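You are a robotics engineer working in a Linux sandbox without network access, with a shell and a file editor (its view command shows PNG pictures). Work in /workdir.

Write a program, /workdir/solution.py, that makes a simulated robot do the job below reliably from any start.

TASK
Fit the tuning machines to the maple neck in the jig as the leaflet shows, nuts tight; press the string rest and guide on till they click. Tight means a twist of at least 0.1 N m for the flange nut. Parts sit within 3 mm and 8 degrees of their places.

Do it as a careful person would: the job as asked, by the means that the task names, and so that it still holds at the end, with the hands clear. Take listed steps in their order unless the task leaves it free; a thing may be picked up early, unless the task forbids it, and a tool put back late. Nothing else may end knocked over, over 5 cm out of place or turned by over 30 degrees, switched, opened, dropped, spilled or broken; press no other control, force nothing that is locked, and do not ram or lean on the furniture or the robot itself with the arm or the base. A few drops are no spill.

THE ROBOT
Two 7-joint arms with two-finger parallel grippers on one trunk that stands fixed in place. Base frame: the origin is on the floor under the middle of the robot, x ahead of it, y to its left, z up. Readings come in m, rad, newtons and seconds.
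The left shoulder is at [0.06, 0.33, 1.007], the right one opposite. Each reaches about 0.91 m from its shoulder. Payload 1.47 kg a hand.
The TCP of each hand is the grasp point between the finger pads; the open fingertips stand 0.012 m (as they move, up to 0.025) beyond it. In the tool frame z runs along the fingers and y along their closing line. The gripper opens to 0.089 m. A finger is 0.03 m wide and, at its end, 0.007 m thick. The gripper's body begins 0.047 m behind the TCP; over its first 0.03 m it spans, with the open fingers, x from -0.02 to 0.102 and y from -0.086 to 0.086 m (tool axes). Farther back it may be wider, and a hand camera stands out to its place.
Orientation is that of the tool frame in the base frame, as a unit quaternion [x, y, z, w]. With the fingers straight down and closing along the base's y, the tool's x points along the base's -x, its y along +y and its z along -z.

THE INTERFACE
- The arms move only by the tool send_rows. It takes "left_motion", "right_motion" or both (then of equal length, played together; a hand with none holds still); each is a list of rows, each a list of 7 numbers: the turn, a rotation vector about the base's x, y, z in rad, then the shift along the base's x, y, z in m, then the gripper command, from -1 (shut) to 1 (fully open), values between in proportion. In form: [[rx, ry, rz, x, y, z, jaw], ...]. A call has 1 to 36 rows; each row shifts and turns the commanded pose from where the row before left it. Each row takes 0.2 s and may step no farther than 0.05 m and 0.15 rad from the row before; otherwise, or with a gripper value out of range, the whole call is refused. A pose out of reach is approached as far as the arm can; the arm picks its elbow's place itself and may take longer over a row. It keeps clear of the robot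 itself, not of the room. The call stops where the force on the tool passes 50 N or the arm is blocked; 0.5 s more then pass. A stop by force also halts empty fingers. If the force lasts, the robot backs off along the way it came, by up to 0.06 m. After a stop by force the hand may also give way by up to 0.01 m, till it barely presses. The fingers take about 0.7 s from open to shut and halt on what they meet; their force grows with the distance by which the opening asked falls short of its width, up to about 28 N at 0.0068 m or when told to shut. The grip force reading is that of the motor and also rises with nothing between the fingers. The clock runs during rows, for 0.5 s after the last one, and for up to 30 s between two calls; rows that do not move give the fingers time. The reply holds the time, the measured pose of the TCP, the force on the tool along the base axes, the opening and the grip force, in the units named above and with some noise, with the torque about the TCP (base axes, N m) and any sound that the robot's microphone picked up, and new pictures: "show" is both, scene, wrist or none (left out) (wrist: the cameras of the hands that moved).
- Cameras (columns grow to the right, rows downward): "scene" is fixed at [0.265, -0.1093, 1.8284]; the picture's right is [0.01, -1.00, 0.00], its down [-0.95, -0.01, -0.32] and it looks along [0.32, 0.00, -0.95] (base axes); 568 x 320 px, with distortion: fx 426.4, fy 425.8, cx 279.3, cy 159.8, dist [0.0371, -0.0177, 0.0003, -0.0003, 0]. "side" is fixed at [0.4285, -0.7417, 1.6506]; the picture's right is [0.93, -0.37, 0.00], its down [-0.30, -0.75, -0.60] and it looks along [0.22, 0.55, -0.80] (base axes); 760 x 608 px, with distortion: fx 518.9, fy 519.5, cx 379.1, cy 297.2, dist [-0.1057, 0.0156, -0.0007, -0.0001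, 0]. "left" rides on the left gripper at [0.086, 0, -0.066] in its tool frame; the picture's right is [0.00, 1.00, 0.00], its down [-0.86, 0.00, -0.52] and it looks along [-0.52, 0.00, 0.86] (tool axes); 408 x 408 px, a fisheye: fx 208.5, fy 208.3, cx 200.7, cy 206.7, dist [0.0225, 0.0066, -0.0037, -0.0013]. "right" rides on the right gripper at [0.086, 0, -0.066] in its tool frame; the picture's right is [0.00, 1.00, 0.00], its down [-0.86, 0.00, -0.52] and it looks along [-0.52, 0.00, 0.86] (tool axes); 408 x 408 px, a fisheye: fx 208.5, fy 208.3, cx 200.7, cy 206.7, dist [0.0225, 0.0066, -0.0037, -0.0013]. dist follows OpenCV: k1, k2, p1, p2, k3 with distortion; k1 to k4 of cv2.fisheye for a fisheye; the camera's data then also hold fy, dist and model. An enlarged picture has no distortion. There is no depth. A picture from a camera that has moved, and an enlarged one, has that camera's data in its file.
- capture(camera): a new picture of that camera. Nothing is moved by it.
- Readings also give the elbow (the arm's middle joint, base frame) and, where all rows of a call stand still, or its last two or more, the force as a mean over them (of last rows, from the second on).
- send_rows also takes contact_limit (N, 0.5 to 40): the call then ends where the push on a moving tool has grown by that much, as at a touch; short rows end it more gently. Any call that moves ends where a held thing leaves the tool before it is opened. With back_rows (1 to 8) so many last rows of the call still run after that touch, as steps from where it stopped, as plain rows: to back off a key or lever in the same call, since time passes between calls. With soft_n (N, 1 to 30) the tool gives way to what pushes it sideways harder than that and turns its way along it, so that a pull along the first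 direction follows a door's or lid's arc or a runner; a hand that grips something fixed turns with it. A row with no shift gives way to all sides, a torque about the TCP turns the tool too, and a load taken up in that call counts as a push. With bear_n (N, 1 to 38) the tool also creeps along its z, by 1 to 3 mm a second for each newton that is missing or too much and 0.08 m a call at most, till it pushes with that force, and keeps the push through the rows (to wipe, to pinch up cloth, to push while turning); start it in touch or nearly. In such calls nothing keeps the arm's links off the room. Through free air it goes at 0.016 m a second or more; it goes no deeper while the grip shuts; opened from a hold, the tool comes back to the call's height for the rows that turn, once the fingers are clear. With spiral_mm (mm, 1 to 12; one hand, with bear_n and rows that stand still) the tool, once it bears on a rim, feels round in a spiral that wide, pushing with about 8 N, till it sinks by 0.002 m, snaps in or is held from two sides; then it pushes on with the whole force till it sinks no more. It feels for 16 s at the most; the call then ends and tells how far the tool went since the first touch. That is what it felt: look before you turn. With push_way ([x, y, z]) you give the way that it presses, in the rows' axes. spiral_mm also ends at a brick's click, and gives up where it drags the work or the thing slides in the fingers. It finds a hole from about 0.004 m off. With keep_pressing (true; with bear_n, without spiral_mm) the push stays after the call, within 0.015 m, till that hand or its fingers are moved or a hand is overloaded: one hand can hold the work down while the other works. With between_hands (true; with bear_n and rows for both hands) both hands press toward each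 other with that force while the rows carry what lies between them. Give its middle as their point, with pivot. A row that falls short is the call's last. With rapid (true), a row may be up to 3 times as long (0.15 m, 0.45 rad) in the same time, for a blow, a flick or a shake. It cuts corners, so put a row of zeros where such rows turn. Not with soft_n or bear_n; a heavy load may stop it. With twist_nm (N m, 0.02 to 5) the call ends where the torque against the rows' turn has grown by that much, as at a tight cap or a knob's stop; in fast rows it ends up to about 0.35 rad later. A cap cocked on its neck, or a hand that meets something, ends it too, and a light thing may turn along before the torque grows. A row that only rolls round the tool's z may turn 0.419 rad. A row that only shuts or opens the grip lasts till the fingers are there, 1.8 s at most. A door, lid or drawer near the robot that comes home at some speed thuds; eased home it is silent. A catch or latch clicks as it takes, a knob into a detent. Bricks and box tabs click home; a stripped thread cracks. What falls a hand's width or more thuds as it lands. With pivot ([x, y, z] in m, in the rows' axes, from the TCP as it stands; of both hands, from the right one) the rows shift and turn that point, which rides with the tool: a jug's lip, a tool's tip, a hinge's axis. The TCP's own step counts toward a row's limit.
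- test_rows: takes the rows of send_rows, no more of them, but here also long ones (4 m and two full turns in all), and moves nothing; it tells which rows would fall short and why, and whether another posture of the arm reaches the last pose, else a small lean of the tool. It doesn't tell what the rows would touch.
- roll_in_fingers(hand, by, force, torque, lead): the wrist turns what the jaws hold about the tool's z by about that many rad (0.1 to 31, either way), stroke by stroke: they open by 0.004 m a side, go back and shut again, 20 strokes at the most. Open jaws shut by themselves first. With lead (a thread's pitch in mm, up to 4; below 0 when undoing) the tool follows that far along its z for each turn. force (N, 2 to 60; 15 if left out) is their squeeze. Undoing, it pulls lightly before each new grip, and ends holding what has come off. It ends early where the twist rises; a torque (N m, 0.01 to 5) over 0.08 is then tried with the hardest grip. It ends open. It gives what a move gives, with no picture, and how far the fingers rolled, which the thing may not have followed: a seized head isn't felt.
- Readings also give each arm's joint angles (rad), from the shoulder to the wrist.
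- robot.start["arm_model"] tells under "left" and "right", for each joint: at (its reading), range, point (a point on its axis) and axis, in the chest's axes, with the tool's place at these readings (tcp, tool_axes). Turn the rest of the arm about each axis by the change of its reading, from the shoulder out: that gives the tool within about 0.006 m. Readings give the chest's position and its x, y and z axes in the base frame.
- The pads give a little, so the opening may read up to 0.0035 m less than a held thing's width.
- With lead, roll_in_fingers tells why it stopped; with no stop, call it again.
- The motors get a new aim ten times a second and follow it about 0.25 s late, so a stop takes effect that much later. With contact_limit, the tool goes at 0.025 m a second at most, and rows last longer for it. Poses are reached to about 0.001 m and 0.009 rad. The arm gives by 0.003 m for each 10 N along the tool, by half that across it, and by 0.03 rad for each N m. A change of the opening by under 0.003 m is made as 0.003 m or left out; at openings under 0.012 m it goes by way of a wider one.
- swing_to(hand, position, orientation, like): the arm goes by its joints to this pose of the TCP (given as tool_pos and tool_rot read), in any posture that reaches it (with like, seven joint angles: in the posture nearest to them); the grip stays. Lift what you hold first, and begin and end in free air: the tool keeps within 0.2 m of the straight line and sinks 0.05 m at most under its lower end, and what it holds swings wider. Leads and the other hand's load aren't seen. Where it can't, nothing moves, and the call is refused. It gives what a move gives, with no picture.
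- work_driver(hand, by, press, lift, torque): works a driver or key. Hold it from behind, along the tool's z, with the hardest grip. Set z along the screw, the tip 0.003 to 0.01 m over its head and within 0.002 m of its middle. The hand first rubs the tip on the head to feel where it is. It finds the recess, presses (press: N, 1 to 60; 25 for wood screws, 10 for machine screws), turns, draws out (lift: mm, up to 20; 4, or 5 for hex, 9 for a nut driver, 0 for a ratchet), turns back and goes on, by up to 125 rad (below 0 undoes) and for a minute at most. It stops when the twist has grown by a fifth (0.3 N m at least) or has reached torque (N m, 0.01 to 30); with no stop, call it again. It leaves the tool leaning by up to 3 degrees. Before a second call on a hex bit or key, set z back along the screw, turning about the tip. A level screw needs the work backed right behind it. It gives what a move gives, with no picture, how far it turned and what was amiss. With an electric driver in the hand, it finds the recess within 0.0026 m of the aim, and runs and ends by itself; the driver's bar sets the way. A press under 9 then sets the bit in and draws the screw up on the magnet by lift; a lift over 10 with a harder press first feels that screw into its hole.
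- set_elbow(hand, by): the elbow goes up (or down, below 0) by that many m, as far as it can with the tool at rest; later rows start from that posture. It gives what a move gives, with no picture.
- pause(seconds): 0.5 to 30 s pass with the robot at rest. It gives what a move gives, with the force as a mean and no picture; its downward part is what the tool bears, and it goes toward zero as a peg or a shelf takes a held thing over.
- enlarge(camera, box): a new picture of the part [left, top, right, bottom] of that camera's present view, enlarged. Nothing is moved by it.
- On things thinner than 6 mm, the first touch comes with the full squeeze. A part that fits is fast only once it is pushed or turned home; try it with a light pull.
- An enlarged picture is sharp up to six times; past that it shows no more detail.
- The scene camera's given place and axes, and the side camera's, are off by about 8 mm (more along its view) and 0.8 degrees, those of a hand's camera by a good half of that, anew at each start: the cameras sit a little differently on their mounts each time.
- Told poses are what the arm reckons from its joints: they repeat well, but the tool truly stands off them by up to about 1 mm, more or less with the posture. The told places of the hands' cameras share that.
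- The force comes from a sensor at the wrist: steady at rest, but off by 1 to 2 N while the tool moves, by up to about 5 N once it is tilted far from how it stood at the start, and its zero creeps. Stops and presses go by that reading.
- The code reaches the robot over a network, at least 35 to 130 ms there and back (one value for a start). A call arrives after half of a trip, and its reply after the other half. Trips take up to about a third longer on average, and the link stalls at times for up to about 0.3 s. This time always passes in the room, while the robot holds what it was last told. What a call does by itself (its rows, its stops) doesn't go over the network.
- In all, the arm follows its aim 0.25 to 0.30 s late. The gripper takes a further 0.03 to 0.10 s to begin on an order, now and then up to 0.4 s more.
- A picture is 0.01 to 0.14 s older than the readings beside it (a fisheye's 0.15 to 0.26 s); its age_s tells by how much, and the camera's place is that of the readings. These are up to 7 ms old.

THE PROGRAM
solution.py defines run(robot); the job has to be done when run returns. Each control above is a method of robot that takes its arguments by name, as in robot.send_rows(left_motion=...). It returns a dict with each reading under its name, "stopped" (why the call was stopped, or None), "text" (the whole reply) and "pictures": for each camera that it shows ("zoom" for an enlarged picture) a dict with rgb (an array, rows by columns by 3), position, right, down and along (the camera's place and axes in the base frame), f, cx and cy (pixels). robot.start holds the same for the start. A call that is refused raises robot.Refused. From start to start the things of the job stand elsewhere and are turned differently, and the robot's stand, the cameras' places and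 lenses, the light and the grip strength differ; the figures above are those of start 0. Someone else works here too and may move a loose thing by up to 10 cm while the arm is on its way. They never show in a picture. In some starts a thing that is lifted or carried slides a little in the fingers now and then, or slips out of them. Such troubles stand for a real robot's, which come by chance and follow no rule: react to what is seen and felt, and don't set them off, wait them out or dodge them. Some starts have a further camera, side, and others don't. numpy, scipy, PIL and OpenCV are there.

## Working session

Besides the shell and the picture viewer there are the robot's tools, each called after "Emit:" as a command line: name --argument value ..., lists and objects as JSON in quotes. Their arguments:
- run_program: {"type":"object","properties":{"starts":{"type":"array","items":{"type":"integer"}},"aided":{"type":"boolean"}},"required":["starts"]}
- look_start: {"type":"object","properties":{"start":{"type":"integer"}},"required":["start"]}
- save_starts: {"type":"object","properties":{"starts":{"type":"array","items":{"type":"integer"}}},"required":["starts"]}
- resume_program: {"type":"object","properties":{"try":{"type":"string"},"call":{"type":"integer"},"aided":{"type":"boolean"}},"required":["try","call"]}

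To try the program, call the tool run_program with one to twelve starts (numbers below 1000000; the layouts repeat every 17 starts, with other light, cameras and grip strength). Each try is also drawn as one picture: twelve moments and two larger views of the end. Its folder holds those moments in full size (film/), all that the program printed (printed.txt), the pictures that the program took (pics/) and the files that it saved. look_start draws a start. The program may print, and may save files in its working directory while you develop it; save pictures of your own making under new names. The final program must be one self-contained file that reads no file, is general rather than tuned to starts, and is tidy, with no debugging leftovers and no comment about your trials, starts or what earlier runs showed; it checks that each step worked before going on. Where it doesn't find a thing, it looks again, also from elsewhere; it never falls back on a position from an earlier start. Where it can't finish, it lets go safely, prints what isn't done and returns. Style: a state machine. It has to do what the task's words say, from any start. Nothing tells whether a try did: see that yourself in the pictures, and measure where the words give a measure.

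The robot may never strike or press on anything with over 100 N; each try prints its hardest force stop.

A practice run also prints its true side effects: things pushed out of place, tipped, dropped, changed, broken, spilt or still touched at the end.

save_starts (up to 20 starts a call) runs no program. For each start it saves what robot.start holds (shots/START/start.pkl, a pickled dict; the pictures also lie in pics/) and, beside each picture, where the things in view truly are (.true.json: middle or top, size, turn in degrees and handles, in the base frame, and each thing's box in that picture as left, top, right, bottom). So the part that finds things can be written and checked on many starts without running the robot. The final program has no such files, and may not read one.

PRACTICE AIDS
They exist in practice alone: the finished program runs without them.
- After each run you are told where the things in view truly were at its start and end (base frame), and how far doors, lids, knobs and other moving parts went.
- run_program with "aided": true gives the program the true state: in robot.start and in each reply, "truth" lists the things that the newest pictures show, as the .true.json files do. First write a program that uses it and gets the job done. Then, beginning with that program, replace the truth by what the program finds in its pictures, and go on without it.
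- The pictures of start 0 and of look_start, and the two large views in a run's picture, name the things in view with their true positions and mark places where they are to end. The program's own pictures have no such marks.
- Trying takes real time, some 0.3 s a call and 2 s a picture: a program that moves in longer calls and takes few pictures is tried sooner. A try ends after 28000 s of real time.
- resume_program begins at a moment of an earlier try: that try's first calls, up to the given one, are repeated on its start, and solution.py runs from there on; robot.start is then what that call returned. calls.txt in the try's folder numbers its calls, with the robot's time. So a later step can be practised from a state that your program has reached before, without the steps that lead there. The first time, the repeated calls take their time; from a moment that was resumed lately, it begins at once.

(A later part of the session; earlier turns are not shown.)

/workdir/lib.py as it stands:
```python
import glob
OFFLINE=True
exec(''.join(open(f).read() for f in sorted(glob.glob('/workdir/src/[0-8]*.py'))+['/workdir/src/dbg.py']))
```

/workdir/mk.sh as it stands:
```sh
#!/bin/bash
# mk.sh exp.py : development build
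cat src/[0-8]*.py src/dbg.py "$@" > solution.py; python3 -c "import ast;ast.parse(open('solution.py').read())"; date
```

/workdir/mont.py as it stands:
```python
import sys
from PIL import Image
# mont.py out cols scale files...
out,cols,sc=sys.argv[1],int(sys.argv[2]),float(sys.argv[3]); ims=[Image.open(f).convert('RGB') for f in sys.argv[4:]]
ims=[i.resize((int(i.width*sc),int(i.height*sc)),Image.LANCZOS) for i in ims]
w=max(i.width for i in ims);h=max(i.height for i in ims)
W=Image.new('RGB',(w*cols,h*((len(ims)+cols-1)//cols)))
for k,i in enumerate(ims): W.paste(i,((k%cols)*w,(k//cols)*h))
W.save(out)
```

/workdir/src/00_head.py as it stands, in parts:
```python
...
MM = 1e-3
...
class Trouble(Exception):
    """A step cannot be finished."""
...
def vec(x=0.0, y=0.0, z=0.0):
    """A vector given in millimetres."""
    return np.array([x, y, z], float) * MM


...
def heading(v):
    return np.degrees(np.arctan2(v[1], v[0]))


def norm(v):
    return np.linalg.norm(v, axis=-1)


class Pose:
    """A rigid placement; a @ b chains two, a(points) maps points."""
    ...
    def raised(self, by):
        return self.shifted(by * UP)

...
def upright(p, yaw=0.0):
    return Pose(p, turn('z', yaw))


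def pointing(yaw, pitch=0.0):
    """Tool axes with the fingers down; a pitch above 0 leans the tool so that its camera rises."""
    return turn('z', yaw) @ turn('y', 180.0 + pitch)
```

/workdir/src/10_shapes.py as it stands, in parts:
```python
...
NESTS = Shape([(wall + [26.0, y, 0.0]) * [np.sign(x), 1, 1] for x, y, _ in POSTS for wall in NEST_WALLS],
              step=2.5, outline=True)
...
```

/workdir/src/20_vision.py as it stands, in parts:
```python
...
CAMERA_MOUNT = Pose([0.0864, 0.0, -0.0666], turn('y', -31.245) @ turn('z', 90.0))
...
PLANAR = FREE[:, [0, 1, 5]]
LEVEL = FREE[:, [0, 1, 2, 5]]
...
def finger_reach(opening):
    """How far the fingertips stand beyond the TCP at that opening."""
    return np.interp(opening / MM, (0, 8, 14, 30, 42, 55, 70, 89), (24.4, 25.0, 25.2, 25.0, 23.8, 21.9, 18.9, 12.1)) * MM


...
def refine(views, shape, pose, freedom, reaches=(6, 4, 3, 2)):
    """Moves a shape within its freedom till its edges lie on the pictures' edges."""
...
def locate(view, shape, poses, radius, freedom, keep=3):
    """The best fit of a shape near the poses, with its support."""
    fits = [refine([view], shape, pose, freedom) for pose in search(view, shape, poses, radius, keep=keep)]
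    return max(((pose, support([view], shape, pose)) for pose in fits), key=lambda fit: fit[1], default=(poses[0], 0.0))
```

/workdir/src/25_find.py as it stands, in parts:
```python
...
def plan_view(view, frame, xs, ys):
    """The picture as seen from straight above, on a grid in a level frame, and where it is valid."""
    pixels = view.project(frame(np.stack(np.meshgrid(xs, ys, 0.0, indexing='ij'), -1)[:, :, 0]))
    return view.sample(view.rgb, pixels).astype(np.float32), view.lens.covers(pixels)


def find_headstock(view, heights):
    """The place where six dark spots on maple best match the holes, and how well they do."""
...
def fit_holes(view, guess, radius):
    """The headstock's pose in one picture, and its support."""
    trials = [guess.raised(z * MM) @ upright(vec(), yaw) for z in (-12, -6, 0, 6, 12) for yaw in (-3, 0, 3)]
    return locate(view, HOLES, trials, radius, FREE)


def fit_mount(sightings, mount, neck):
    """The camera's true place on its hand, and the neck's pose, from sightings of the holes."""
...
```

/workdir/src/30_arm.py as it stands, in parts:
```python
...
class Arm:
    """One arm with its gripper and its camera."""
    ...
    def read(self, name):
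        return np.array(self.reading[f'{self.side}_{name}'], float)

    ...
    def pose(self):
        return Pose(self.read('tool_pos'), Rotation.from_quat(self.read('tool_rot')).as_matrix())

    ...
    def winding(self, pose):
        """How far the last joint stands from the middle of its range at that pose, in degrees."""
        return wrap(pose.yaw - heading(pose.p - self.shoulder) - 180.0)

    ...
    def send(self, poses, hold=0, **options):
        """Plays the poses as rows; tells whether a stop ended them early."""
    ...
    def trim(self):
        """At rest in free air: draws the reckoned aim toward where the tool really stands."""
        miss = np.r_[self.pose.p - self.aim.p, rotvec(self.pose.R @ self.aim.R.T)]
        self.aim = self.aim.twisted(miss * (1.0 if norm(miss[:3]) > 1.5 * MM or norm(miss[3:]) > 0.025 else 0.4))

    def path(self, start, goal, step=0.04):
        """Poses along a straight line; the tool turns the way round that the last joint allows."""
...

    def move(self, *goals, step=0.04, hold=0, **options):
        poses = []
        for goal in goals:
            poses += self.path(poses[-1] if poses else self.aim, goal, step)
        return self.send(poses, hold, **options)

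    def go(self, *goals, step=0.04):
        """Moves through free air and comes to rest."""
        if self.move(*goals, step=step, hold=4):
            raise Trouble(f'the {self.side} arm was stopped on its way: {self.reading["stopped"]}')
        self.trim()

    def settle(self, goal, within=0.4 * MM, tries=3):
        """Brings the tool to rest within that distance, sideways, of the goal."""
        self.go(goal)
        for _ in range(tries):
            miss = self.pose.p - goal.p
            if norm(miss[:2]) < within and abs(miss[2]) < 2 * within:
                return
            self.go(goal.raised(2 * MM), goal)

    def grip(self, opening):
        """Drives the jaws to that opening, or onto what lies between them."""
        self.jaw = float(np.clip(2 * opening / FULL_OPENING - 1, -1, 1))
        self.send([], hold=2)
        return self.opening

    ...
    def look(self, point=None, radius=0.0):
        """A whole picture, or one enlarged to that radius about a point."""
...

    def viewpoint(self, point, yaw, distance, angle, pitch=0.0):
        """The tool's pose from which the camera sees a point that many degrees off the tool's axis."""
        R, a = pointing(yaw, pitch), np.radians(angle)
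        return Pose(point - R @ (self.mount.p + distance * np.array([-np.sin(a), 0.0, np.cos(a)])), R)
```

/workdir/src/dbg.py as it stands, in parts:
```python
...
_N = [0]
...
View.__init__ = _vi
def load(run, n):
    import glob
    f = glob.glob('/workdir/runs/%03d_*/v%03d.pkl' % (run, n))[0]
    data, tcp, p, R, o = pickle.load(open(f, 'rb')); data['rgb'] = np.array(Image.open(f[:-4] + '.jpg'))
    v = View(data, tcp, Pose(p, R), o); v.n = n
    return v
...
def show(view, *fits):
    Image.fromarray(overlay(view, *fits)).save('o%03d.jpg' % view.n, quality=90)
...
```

View /workdir/runs/030_start17/film.png

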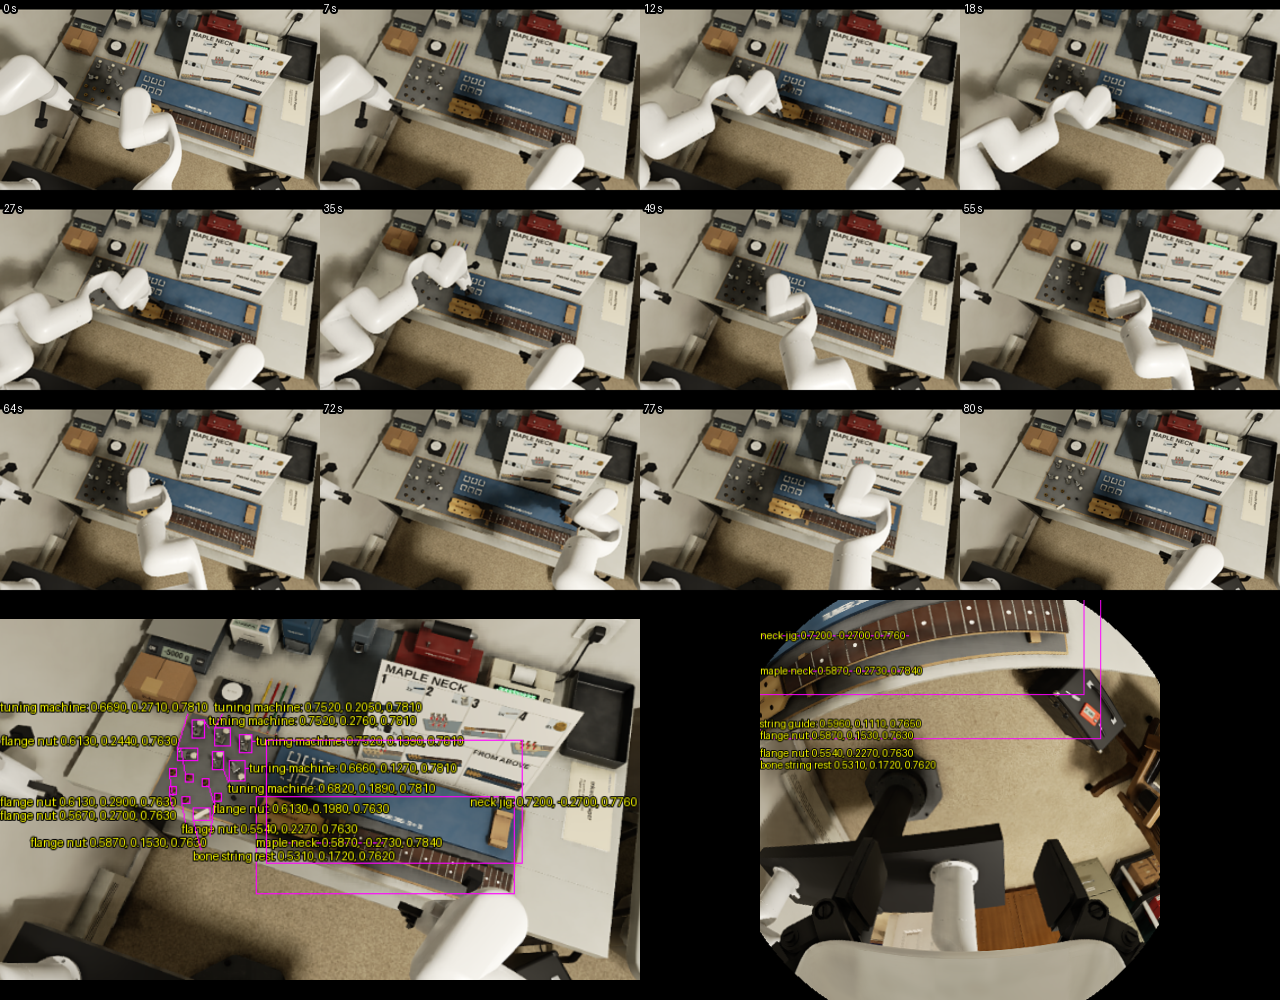

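```bash
cd /workdir; ls runs/030_start17/film runs/030_start19/pics | head -40; cat runs/030_start17/calls.txt | tail -5 | cut -c1-300; grep -h -o '"name": "[^"]*"' shots/*/pics/*.true.json | sort | uniq -c; python3 - <<'EOF'
import json,glob
for i in range(17):
  for f in glob.glob(f'/workdir/shots/{i}/pics/*.true.json'):
    for t in json.load(open(f))['things']:
        if 'guitar' in t['name'] or 'leaflet' in t['name']: print(i,t['name'],t['centre'],t['size'],t['yaw'],t['tilt'],t['foot_top_z'])
EOF
```

```text
runs/030_start17/film:
00_0s.png
01_7s.png
02_12s.png
03_18s.png
04_27s.png
05_35s.png
06_49s.png
07_55s.png
08_64s.png
09_72s.png
10_77s.png
11_80s.png

runs/030_start19/pics:
000_left.json
000_left.png
000_right.json
000_right.png
000_scene.json
000_scene.png
000_side.json
000_side.png
005_zoom.json
005_zoom.png
007_zoom.json
007_zoom.png
010_zoom.json
010_zoom.png
012_zoom.json
012_zoom.png
015_zoom.json
015_zoom.png
017_zoom.json
017_zoom.png
020_zoom.json
020_zoom.png
022_zoom.json
022_zoom.png
024_zoom.json
37 74.0 s send_rows
38 74.0 s enlarge
39 76.8 s send_rows
40 76.9 s enlarge
41 79.7 s send_rows
     68 "name": "bone string rest"
    408 "name": "flange nut"
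     68 "name": "maple neck"
     68 "name": "neck kit board"
     68 "name": "string guide"
    408 "name": "tuning machine"
```

```bash
cd /workdir; python3 mont.py /tmp/m.jpg 4 0.5 $(ls shots/{0,1,2,3,4,5,6,7,8,9,10,11,12,13,14,15,16}/pics/000_side.png 2>/dev/null | head -12); ls shots/*/pics/000_side.png | wc -l;  python3 - <<'EOF'
import pickle
for i in range(17):
    d=pickle.load(open(f'/workdir/shots/{i}/start.pkl','rb'))
    print(i,'side' in d['pictures'],d['left_elbow'],d['right_elbow'])
EOF
```

```text
17
0 True [-0.0059, 0.3689, 1.295] [0.049, -0.3962, 1.2968]
1 True [0.0249, 0.3511, 1.3018] [0.0422, -0.4019, 1.2948]
2 True [0.0531, 0.2039, 1.277] [0.1131, -0.2949, 1.298]
3 True [-0.0022, 0.37, 1.295] [0.0451, -0.3909, 1.2979]
4 True [0.0189, 0.1921, 1.2679] [0.0829, -0.3141, 1.3031]
5 True [0.0171, 0.415, 1.2891] [0.124, -0.301, 1.2961]
6 True [-0.0138, 0.4639, 1.2619] [0.0529, -0.334, 1.3051]
7 True [-0.015, 0.3779, 1.2911] [0.092, -0.428, 1.286]
8 True [0.033, 0.3549, 1.3021] [0.0471, -0.377, 1.301]
9 True [0.0202, 0.2081, 1.2759] [0.094, -0.3069, 1.3021]
10 True [0.014, 0.1681, 1.2519] [0.1301, -0.2819, 1.292]
11 True [0.0061, 0.3872, 1.294] [0.0741, -0.3491, 1.3041]
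12 True [0.0561, 0.3969, 1.2971] [0.0771, -0.3291, 1.3041]
13 True [0.0391, 0.1689, 1.2561] [0.0492, -0.3419, 1.3038]
14 True [-0.0129, 0.3629, 1.2939] [0.0871, -0.4332, 1.2851]
15 True [0.013, 0.422, 1.2859] [0.091, -0.3091, 1.3022]
16 True [0.0579, 0.488, 1.2592] [0.067, -0.321, 1.304]
```

View /tmp/m.jpg

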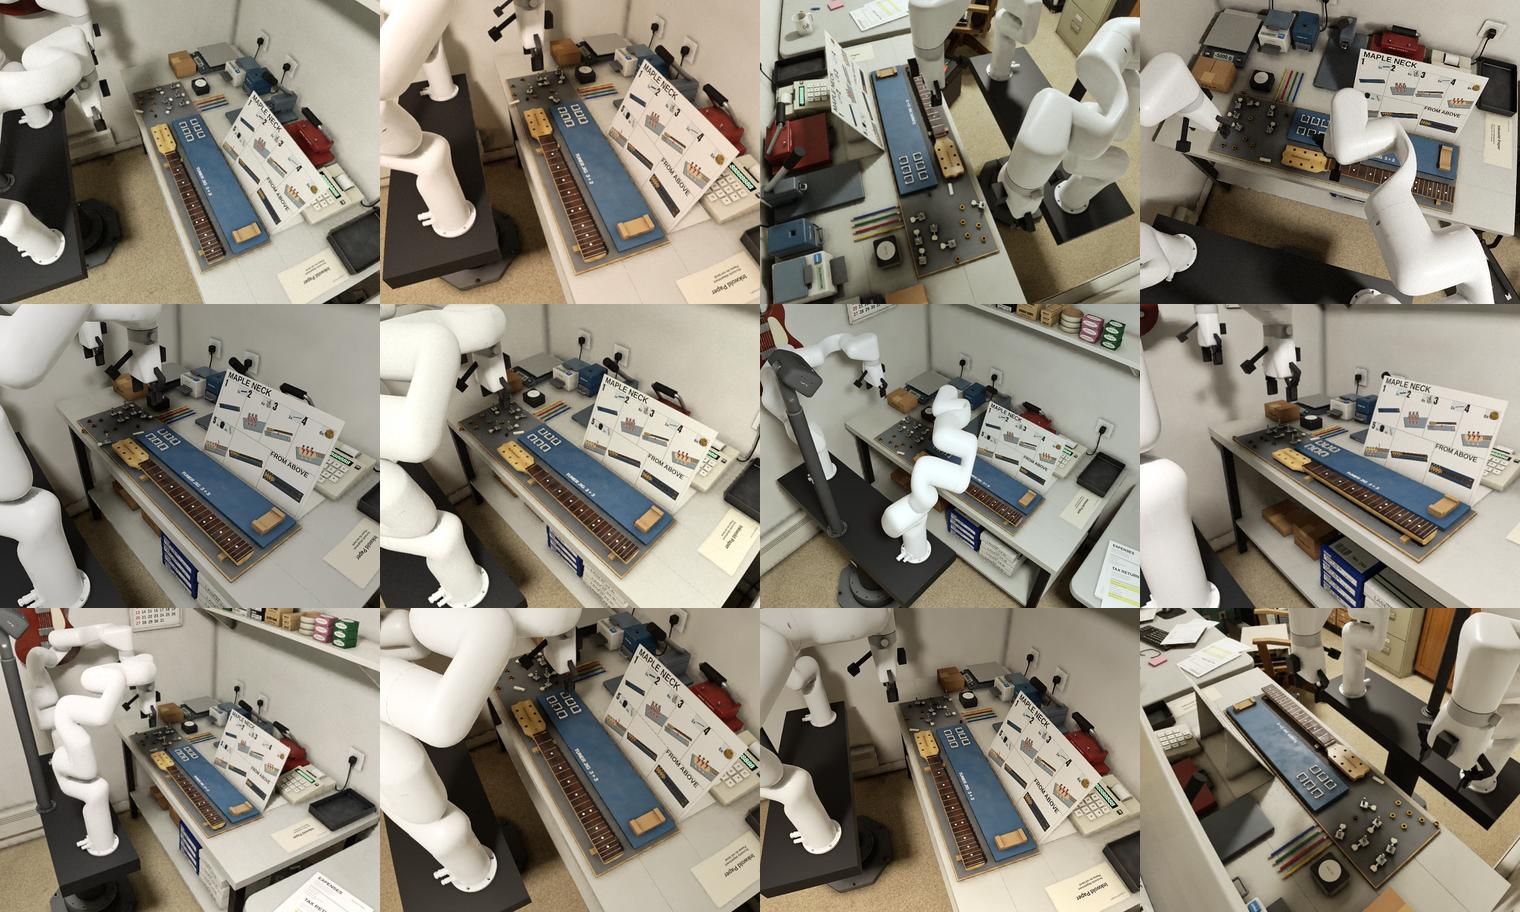

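```bash
cd /workdir; cat > g2.py <<'EOF'
def e(a,t): print(t,a.pose.p.round(2),'wind %.0f'%a.winding(a.pose),'elbow',a.read('elbow').round(2),a.read('joint angles').round(2),a.reading['stopped'] or '', 't%.0f'%a.reading['clock'])
def run(robot):
    L,R=Arm(robot,'left'),Arm(robot,'right')
    for j in robot.start['arm_model']['left'].items(): print(j)
    R.go(Pose([0.42,-0.35,1.02],pointing(180))); e(R,'R')
    e(L,'start')
    for p in ([0.6,0.0,0.9],[0.62,0.27,0.9],[0.36,0.25,0.9]):
        p=np.array(p); mid=heading(p-L.shoulder)+180
        for w in (0,100,-100,150,-150,0,100,-100,0):
            L.go(Pose(p,pointing(mid+w))); e(L,w)
        L.reading=robot.set_elbow(hand='left',by=0.1); e(L,'set'); L.trim()
    L.go(Pose([0.40,0.25,1.05],pointing(180))); e(L,'park')
    L.go(Pose([0.40,0.40,1.02],pointing(190))); e(L,'park')
    L.go(Pose([0.40,0.25,1.05],pointing(180))); e(L,'park')
    L.go(Pose([0.40,0.25,1.05],pointing(90,-50))); e(L,'look'); L.look()
    L.go(Pose([0.40,0.25,1.05],pointing(180))); e(L,'park')
EOF
./mk.sh g2.py
```

```text
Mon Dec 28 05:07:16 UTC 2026
```

Emit:
run_program --starts '[17]'

```text
start 17: the program crashed; ended at 137 s after 28 calls; force stops 0; side effects: red guitar is still touched; picture: runs/031_start17/film.png
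truly, at the start (base frame, m): tuning machine middle [0.752, 0.276, 0.781], turned -84.0 degrees; tuning machine middle [0.752, 0.205, 0.781], turned -98.0 degrees; tuning machine middle [0.752, 0.139, 0.781], turned -87.0 degrees; tuning machine middle [0.669, 0.271, 0.781], turned -165.0 degrees; tuning machine middle [0.682, 0.189, 0.781], turned -81.0 degrees; tuning machine middle [0.666, 0.127, 0.781], turned 145.0 degrees; maple neck middle [0.587, -0.273, 0.784], turned -90.0 degrees; flange nut middle [0.613, 0.29, 0.763], turned -90.0 degrees; flange nut middle [0.613, 0.244, 0.763], turned -73.0 degrees; flange nut middle [0.613, 0.198, 0.763], turned -56.0 degrees; flange nut middle [0.567, 0.27, 0.763], turned -39.0 degrees; flange nut middle [0.554, 0.227, 0.763], turned 79.0 degrees; flange nut middle [0.587, 0.153, 0.763], turned -38.0 degrees; bone string rest middle [0.531, 0.172, 0.762], turned 152.0 degrees; string guide middle [0.596, 0.111, 0.765], turned -173.0 degrees; neck kit board middle [0.665, -0.14, 0.76], turned -90.0 degrees
truly, at the end (base frame, m): tuning machine middle [0.752, 0.276, 0.781], turned -84.0 degrees; tuning machine middle [0.752, 0.205, 0.781], turned -98.0 degrees; tuning machine middle [0.752, 0.139, 0.781], turned -87.0 degrees; tuning machine middle [0.669, 0.271, 0.781], turned -165.0 degrees; tuning machine middle [0.682, 0.189, 0.781], turned -81.0 degrees; tuning machine middle [0.666, 0.127, 0.781], turned 145.0 degrees; maple neck middle [0.587, -0.273, 0.784], turned -90.0 degrees; flange nut middle [0.613, 0.29, 0.763], turned -90.0 degrees; flange nut middle [0.613, 0.244, 0.763], turned -73.0 degrees; flange nut middle [0.613, 0.198, 0.763], turned -56.0 degrees; flange nut middle [0.567, 0.27,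 0.763], turned -39.0 degrees; flange nut middle [0.554, 0.227, 0.763], turned 79.0 degrees; flange nut middle [0.587, 0.153, 0.763], turned -38.0 degrees; bone string rest middle [0.531, 0.172, 0.762], turned 152.0 degrees; string guide middle [0.596, 0.111, 0.765], turned -173.0 degrees; neck jig middle [0.72, -0.27, 0.776], turned -90.0 degrees
9] wind 100 elbow [0.2  0.15 1.2 ] [ 1.06  0.74 -0.75  1.37  0.51  1.23  1.47]  t48
-100 [0.6 0.  0.9] wind -100 elbow [0.24 0.21 1.21] [ 0.65  0.62 -0.15  1.37  0.09  1.16 -1.8 ]  t54
0 [ 0.6 -0.   0.9] wind -0 elbow [0.22 0.18 1.21] [ 0.86  0.66 -0.44  1.36  0.29  1.18 -0.16]  t58
set [ 0.6 -0.   0.9] wind 0 elbow [0.23 0.2  1.21] [ 0.71  0.63 -0.22  1.36  0.14  1.16 -0.08]  t59
0 [0.62 0.27 0.9 ] wind 0 elbow [0.21 0.28 1.26] [ 0.44  0.39 -0.38  1.76  0.17  1.02 -0.11]  t62
100 [0.62 0.27 0.9 ] wind 100 elbow [0.21 0.25 1.25] [ 0.68  0.46 -0.67  1.74  0.32  1.05  1.54]  t66
-100 [0.62 0.27 0.9 ] wind -100 elbow [0.21 0.3  1.26] [ 0.23  0.37 -0.14  1.76  0.06  1.01 -1.78]  t72
150 [0.62 0.27 0.9 ] wind 150 elbow [0.21 0.23 1.25] [ 0.8   0.51 -0.83  1.74  0.42  1.08  2.34]  t80
-150 [0.62 0.27 0.9 ] wind -150 elbow [0.21 0.31 1.26] [ 0.11  0.37  0.    1.76 -0.    1.02 -2.62]  t89
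0 [0.62 0.27 0.9 ] wind -0 elbow [0.21 0.28 1.26] [ 0.43  0.39 -0.37  1.75  0.16  1.03 -0.11]  t94
100 [0.62 0.27 0.9 ] wind 100 elbow [0.21 0.25 1.25] [ 0.7   0.46 -0.7   1.74  0.34  1.06  1.52]  t98
-100 [0.62 0.27 0.9 ] wind -100 elbow [0.21 0.3  1.26] [ 0.23  0.37 -0.14  1.75  0.06  1.02 -1.78]  t105
0 [0.62 0.27 0.9 ] wind 0 elbow [0.21 0.28 1.26] [ 0.46  0.4  -0.41  1.75  0.18  1.03 -0.12]  t109
set [0.62 0.27 0.9 ] wind 0 elbow [0.21 0.28 1.26] [ 0.46  0.4  -0.41  1.75  0.18  1.03 -0.12]  t110
0 [0.36 0.25 0.9 ] wind -0 elbow [-0.01  0.39  1.29] [ 0.57 -0.48 -0.3   2.68 -0.18  0.93  0.14]  t113
100 [0.36 0.25 0.9 ] wind 100 elbow [-0.02  0.35  1.29] [ 0.25 -0.46  0.01  2.68  0.    0.92  1.74]  t117
-100 [0.36 0.25 0.9 ] wind -100 elbow [0.01 0.44 1.28] [ 0.9  -0.57 -0.62  2.67 -0.38  0.98 -1.43]  t123
150 [0.36 0.25 0.9 ] wind 150 elbow [-0.03  0.33  1.29] [ 0.07 -0.47  0.19  2.69  0.1   0.92  2.53]  t131
Traceback (most recent call last):
  File "solution.py", line 567, in run
    L.go(Pose(p,pointing(mid+w))); e(L,w)
    ~~~~^^^^^^^^^^^^^^^^^^^^^^^^^
  File "solution.py", line 484, in go
    raise Trouble(f'the {self.side} arm was stopped on its way: {self.reading["stopped"]}')
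<run_path>.Trouble: the left arm was stopped on its way: stopped in row 27 (left hand): the arm was blocked (forearm on something outside); the commanded pose is now the measured one
```

```bash
cd /workdir; python3 - <<'EOF'
s=open('src/dbg.py').read()
s=s.replace('''def load(run, n):
    import glob
    f = glob.glob('/workdir/runs/%03d_*/v%03d.pkl' % (run, n))[0]''','''def load(run, n, start='*'):
    import glob
    f = glob.glob('/workdir/runs/%03d_start%s/v%03d.pkl' % (run, start, n))[0]''')
open('src/dbg.py','w').write(s)
EOF
python3 mont.py /tmp/m.jpg 4 1 runs/030_start17/v0{08,09,10,11,18,19,20}.jpg runs/030_start19/v001.jpg runs/030_start{18,23,24,26}/v009.jpg
```

```text
(no output)
```

View /tmp/m.jpg

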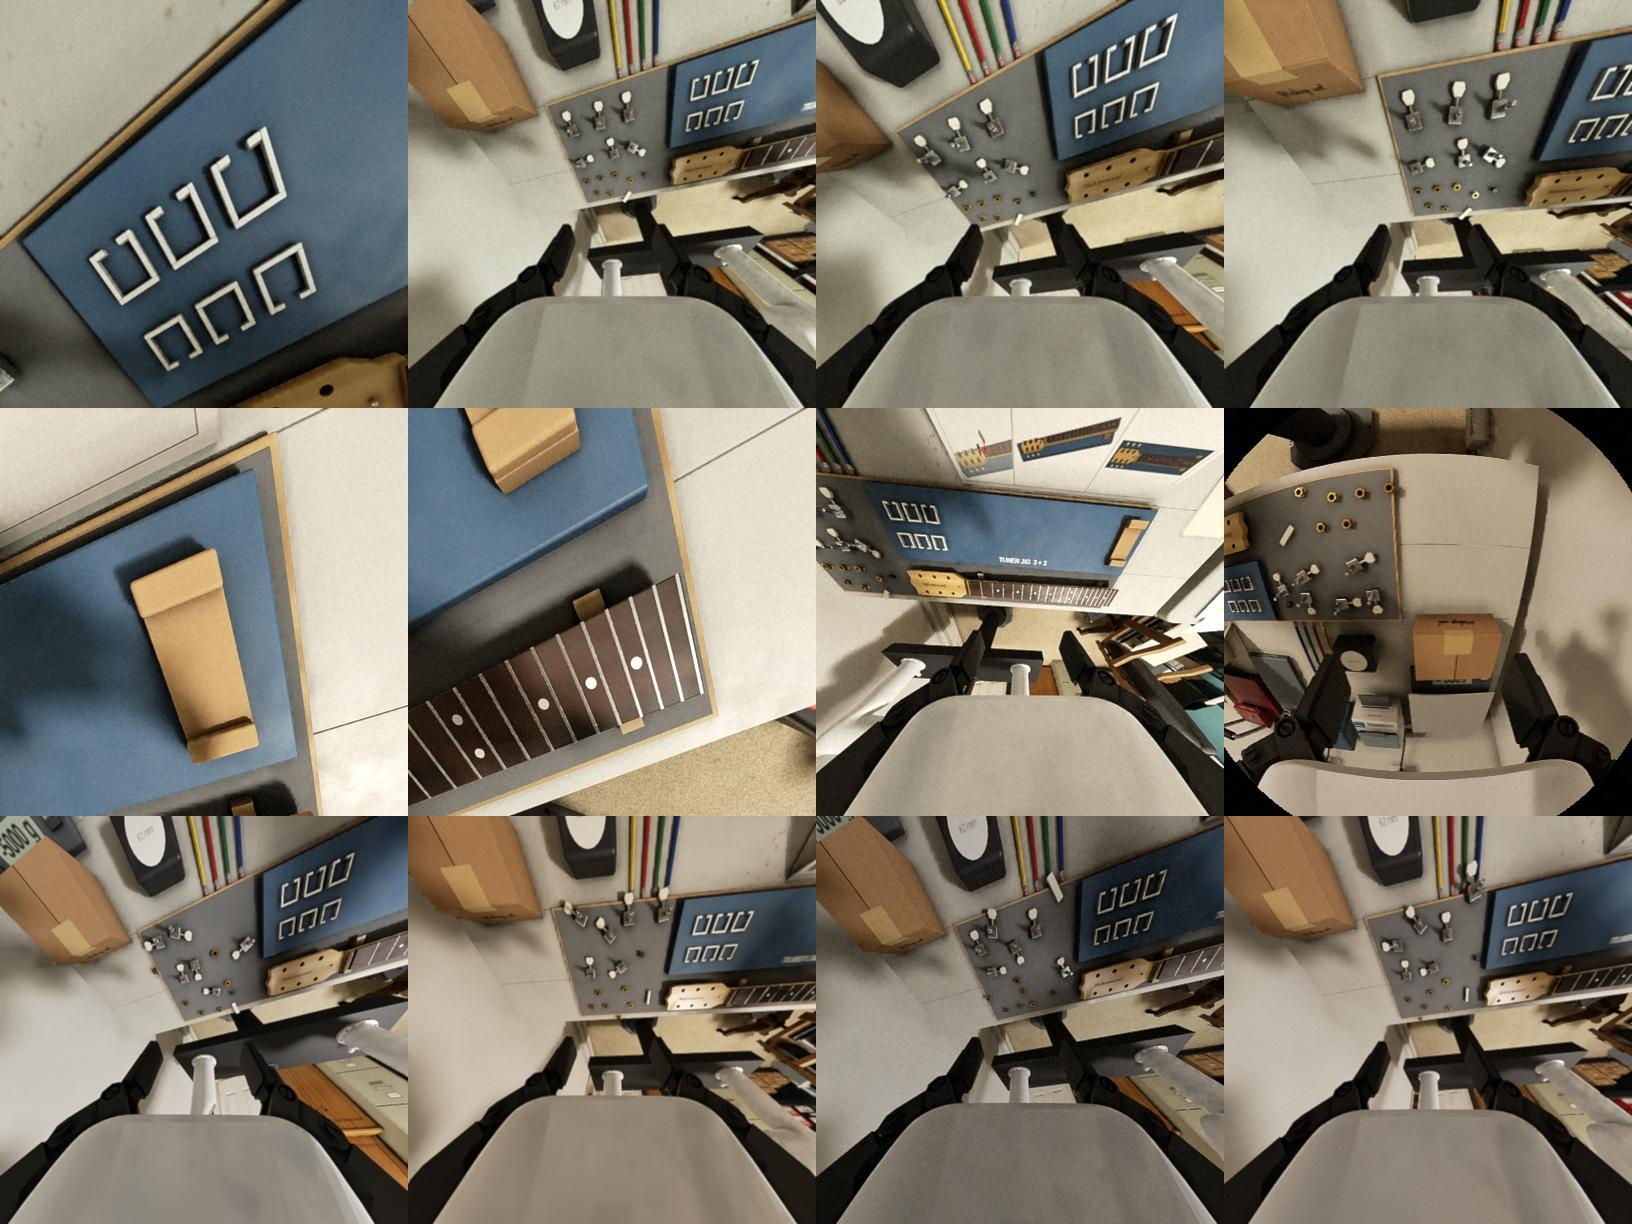

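```bash
cd /workdir; cat > t2.py <<'EOF'
exec(open('lib.py').read())
def grid(v,fr,x0,x1,y0,y1,res=0.25):
    xs,ys=np.arange(x0,x1,res)*MM,np.arange(y0,y1,res)*MM
    im=plan_view(v,fr,xs,ys)[0].astype(np.uint8).copy()
    for x in range(int(np.ceil(x0/10))*10,x1,10):
        i=int((x-x0)/res); im[i,::4]=(255,0,255); cv2.putText(im,str(x),(0,i),0,0.35,(255,255,0))
    for y in range(int(np.ceil(y0/10))*10,y1,10):
        i=int((y-y0)/res); im[::4,i]=(255,0,255); cv2.putText(im,str(y),(i,10),0,0.3,(255,255,0))
    return im
jig=upright(vec(720,-40,774)); neck=upright(vec(587,-40,785))
ims=[grid(load(30,8,17),jig.raised(0.0043),-75,75,-40,100),grid(load(30,18,17),jig,-75,75,-590,-450),grid(load(30,19,17),neck.raised(0.011),-75,75,-570,-430)]
Image.fromarray(np.hstack(ims)).save('/tmp/m.jpg',quality=90)
EOF
python3 t2.py
```

```text
(no output)
```

View /tmp/m.jpg

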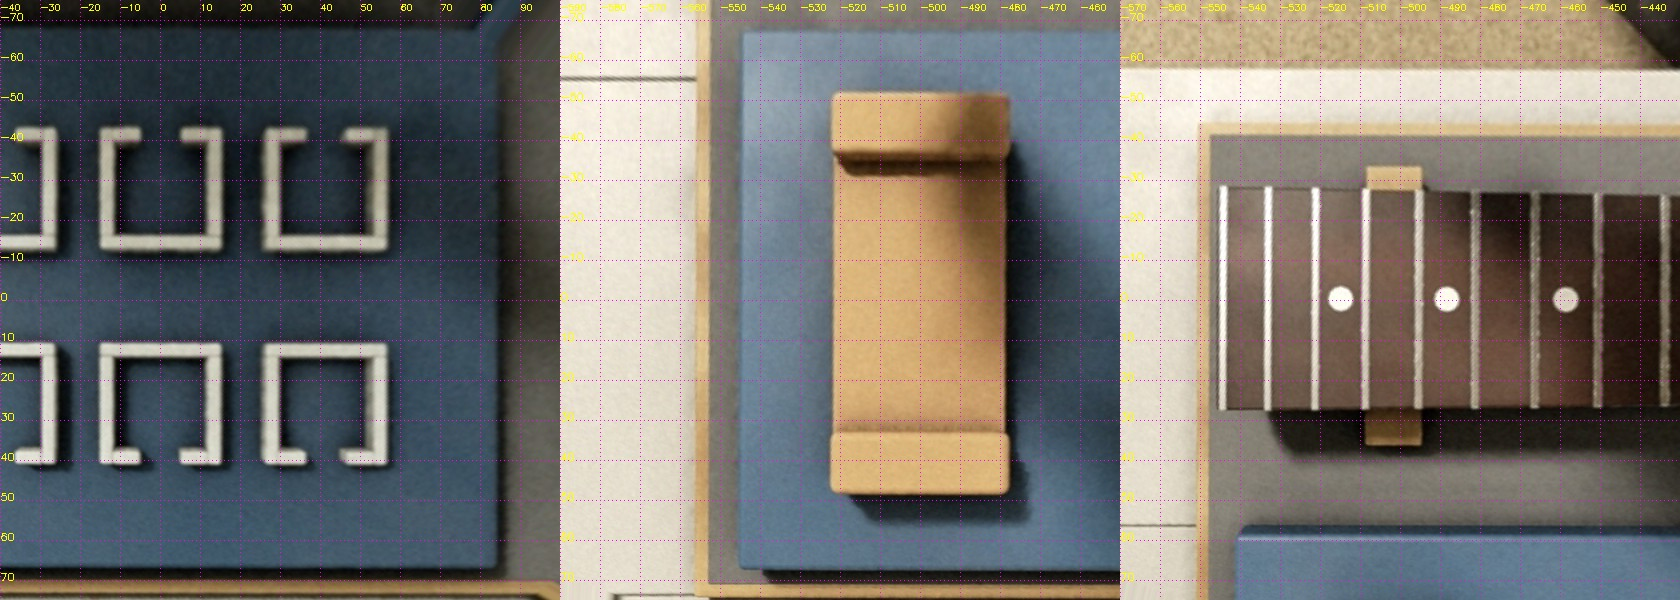

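```bash
cd /workdir; python3 - <<'EOF'
s=open('src/30_arm.py').read()
a=s.index("    def move(self"); b=s.index("    def settle(self")
s=s[:a]+'''    def route(self, goals, step):
        poses = []
        for goal in goals:
            poses += self.path(poses[-1] if poses else self.aim, goal, step)
        return poses

    def move(self, *goals, step=0.04, hold=0, **options):
        return self.send(self.route(goals, step), hold, **options)

    def go(self, *goals, step=0.04):
        """Moves through free air and comes to rest; near the shoulder in short legs, minding the elbow."""
        poses = self.route(goals, step)
        leg = 8 if min(norm((pose.p - 0.247 * pose.R[:, 2] - self.shoulder)[:2]) for pose in poses) < 0.5 else 36
        while poses:
            if self.send(poses[:leg], hold=0 if poses[leg:] else 4):
                raise Trouble(f'the {self.side} arm was stopped on its way: {self.reading["stopped"]}')
            poses = poses[leg:]
            if (self.read('elbow')[1] - self.shoulder[1]) * np.sign(self.shoulder[1]) > 0.05:
                self.reading = self.robot.set_elbow(hand=self.side, by=0.1)
        self.trim()

    def travel(self, goal, height):
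        """Goes to the goal by way of that height."""
        ends = [Pose([*pose.p[:2], height], pose.R) for pose in (self.aim, goal) if pose.p[2] < height - MM]
        self.go(*ends, goal)

    def touch(self, goal, force=3.0, step=3 * MM):
        """Moves slowly toward the goal; tells whether something was met on the way."""
        return self.move(goal, step=step, contact_limit=force)

'''+s[b:]
a=s.index("    def viewpoint(self")
s=s[:a]+'''    def viewpoint(self, point, distance, angle, winding=0.0):
        """The tool's pose from which the camera sees a point that many degrees off the tool's axis."""
        R, a = pointing(heading(point - self.shoulder) + 180.0 + winding), np.radians(angle)
        return Pose(point - R @ (self.mount.p + distance * np.array([-np.sin(a), 0.0, np.cos(a)])), R)


'''
open('src/30_arm.py','w').write(s)
EOF
cat > src/50_job.py <<'EOF'
# ---------------------------------------------------------------- the job

MAT = -15.0 * MM                    # heights and places in the jig's frame
HEADSTOCK_ON_BLOCKS = 11.0 * MM
HEADSTOCK_ON_JIG = 26.0 * MM
JIG_BESIDE_NECK = vec(133, 0, -11)


class Job:
    """The state machine: each state is a method that returns the next one."""

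    def __init__(self, robot):
        self.robot = robot
        self.left, self.right = Arm(robot, 'left'), Arm(robot, 'right')
        self.neck = self.jig = self.board = None

    # ---- getting about

    def travel(self, arm, goal):
        arm.travel(goal, self.jig.p[2] + 0.095)

    def park(self, arm):
        if arm is self.left:
            self.travel(arm, arm.viewpoint(self.board(vec(0, 335, 0)), 0.30, 8))
        else:
            self.travel(arm, Pose(self.jig(vec(-100, -330, 250)), pointing(180)))

    # ---- finding the work

    def glimpses(self):
        """Whole pictures from both hands: first from where they are, then from other places."""
        yield from (self.left.look(), self.right.look())
        for x, yaw in itertools.product((0.45, 0.55), (180, 120, 240)):
            self.right.go(Pose([x, -0.15, 1.1], pointing(yaw)))
            yield self.right.look()

    def find_work(self):
        for view in self.glimpses():
            match, guess = find_headstock(view, np.arange(0.69, 0.88, 0.03))
            if match < 0.25:
                continue
            self.jig = guess @ Pose(JIG_BESIDE_NECK)
            self.park(self.right)
            self.left.go(self.left.viewpoint(guess.p, 0.22, 10))
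            match, self.neck = find_headstock(self.left.look(guess.p, 0.085), guess.p[2] + np.arange(-0.04, 0.041, 0.01))
            if match > 0.5:
                return self.calibrate_left
        raise Trouble('the neck is nowhere to be seen')

    def calibrate(self, arm):
        """Finds where the arm's camera really sits, by the holes seen from all round and a touch on the jig."""
        sightings = []
        for winding, distance, angle in ((-120, 0.13, 10), (-60, 0.17, 30), (0, 0.13, 10), (0, 0.17, 30),
                                         (60, 0.13, 10), (120, 0.17, 30)):
            self.travel(arm, arm.viewpoint(self.neck.p, distance, angle, winding))
            view = arm.look(self.neck.p, 0.065)
            seen, merit = fit_holes(view, self.neck, 16 * MM)
            if merit > 0.5:
                sightings.append((view, seen))
        if len(sightings) < 5:
            raise Trouble('the holes do not show clearly')
        arm.mount, neck, miss = fit_mount(sightings, CAMERA_MOUNT, self.neck)
        if miss > 0.4 * MM:
            raise Trouble('the sightings of the holes disagree')
        jig = neck @ Pose(JIG_BESIDE_NECK)
        spots = [Pose(jig(vec(x, y, 0)), pointing(jig.yaw + 180)) for x, y in ((-40, 70), (-30, -110))]
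        spot = max(spots, key=arm.slack).raised(finger_reach(0.0))
        arm.grip(0.0)
        self.travel(arm, spot.raised(18 * MM))
        if not arm.touch(spot.raised(-18 * MM)):
            raise Trouble("the jig's plate is not where it should be")
        error = arm.pose.p[2] - spot.p[2]
        arm.go(arm.aim.raised(0.05))
        arm.mount, self.neck, self.jig = arm.mount.raised(-error), neck.raised(error), jig.raised(error)
        log('calibrated', arm.side, (arm.mount.p - CAMERA_MOUNT.p) * 1e3, 'miss', miss * 1e3, 'n', len(sightings), self.neck, 'error', error * 1e3)

    def calibrate_left(self):
        self.calibrate(self.left)
        self.board = self.jig @ Pose(vec(-55, -100, -15))
        self.park(self.left)
        return self.calibrate_right

    def calibrate_right(self):
        self.calibrate(self.right)
        self.park(self.right)
        return self.fit_tuner

EOF
cat >> src/dbg.py <<'EOF'

_CLOCK = [0.0]
def log(*a):
    print('%4.0f v%d' % (_CLOCK[0], _N[0]), *[('%.2f' % x if isinstance(x, (float, np.floating)) else x.round(2) if isinstance(x, np.ndarray) else x) for x in a], flush=True)
_send = Arm.send
_ELB = [0.0]
def _s(s, *a, **k):
    r = _send(s, *a, **k); _CLOCK[0] = s.reading['clock']
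    _ELB[0] = max(_ELB[0], s.reading['left_elbow'][1])
    if s.reading['left_elbow'][1] > 0.41: log('ELBOW', s.reading['left_elbow'], s.pose)
    if s.reading.get('heard'): log('heard', s.reading['heard'])
    return r
Arm.send = _s
EOF
cat > g3.py <<'EOF'
Job.fit_tuner=None
def run(robot):
    j=Job(robot); st=j.find_work
    while st: st=st()
    L=j.left
    for x,y in ((-75,260),(75,260),(-75,410),(75,410)):
        v=L.look(j.board(vec(x,y,0)),0.09)
    log('tiles',j.board)
    pickle.dump((j.board.p,j.board.R,j.jig.p),open('board.pkl','wb'))
    j.travel(L,L.viewpoint(j.jig.p,0.17,5)); v=L.look(j.jig.p,0.07)
    p,s=locate(v,NESTS,[j.jig@upright(vec(),a) for a in (-3,0,3)],10*MM,PLANAR); show(v,(NESTS,p)); log('jig',p,p.yaw,s,refine([v],NESTS,p,LEVEL))
    j.park(L); log('elbow',_ELB[0])
EOF
./mk.sh g3.py
```

```text
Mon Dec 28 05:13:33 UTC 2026
```

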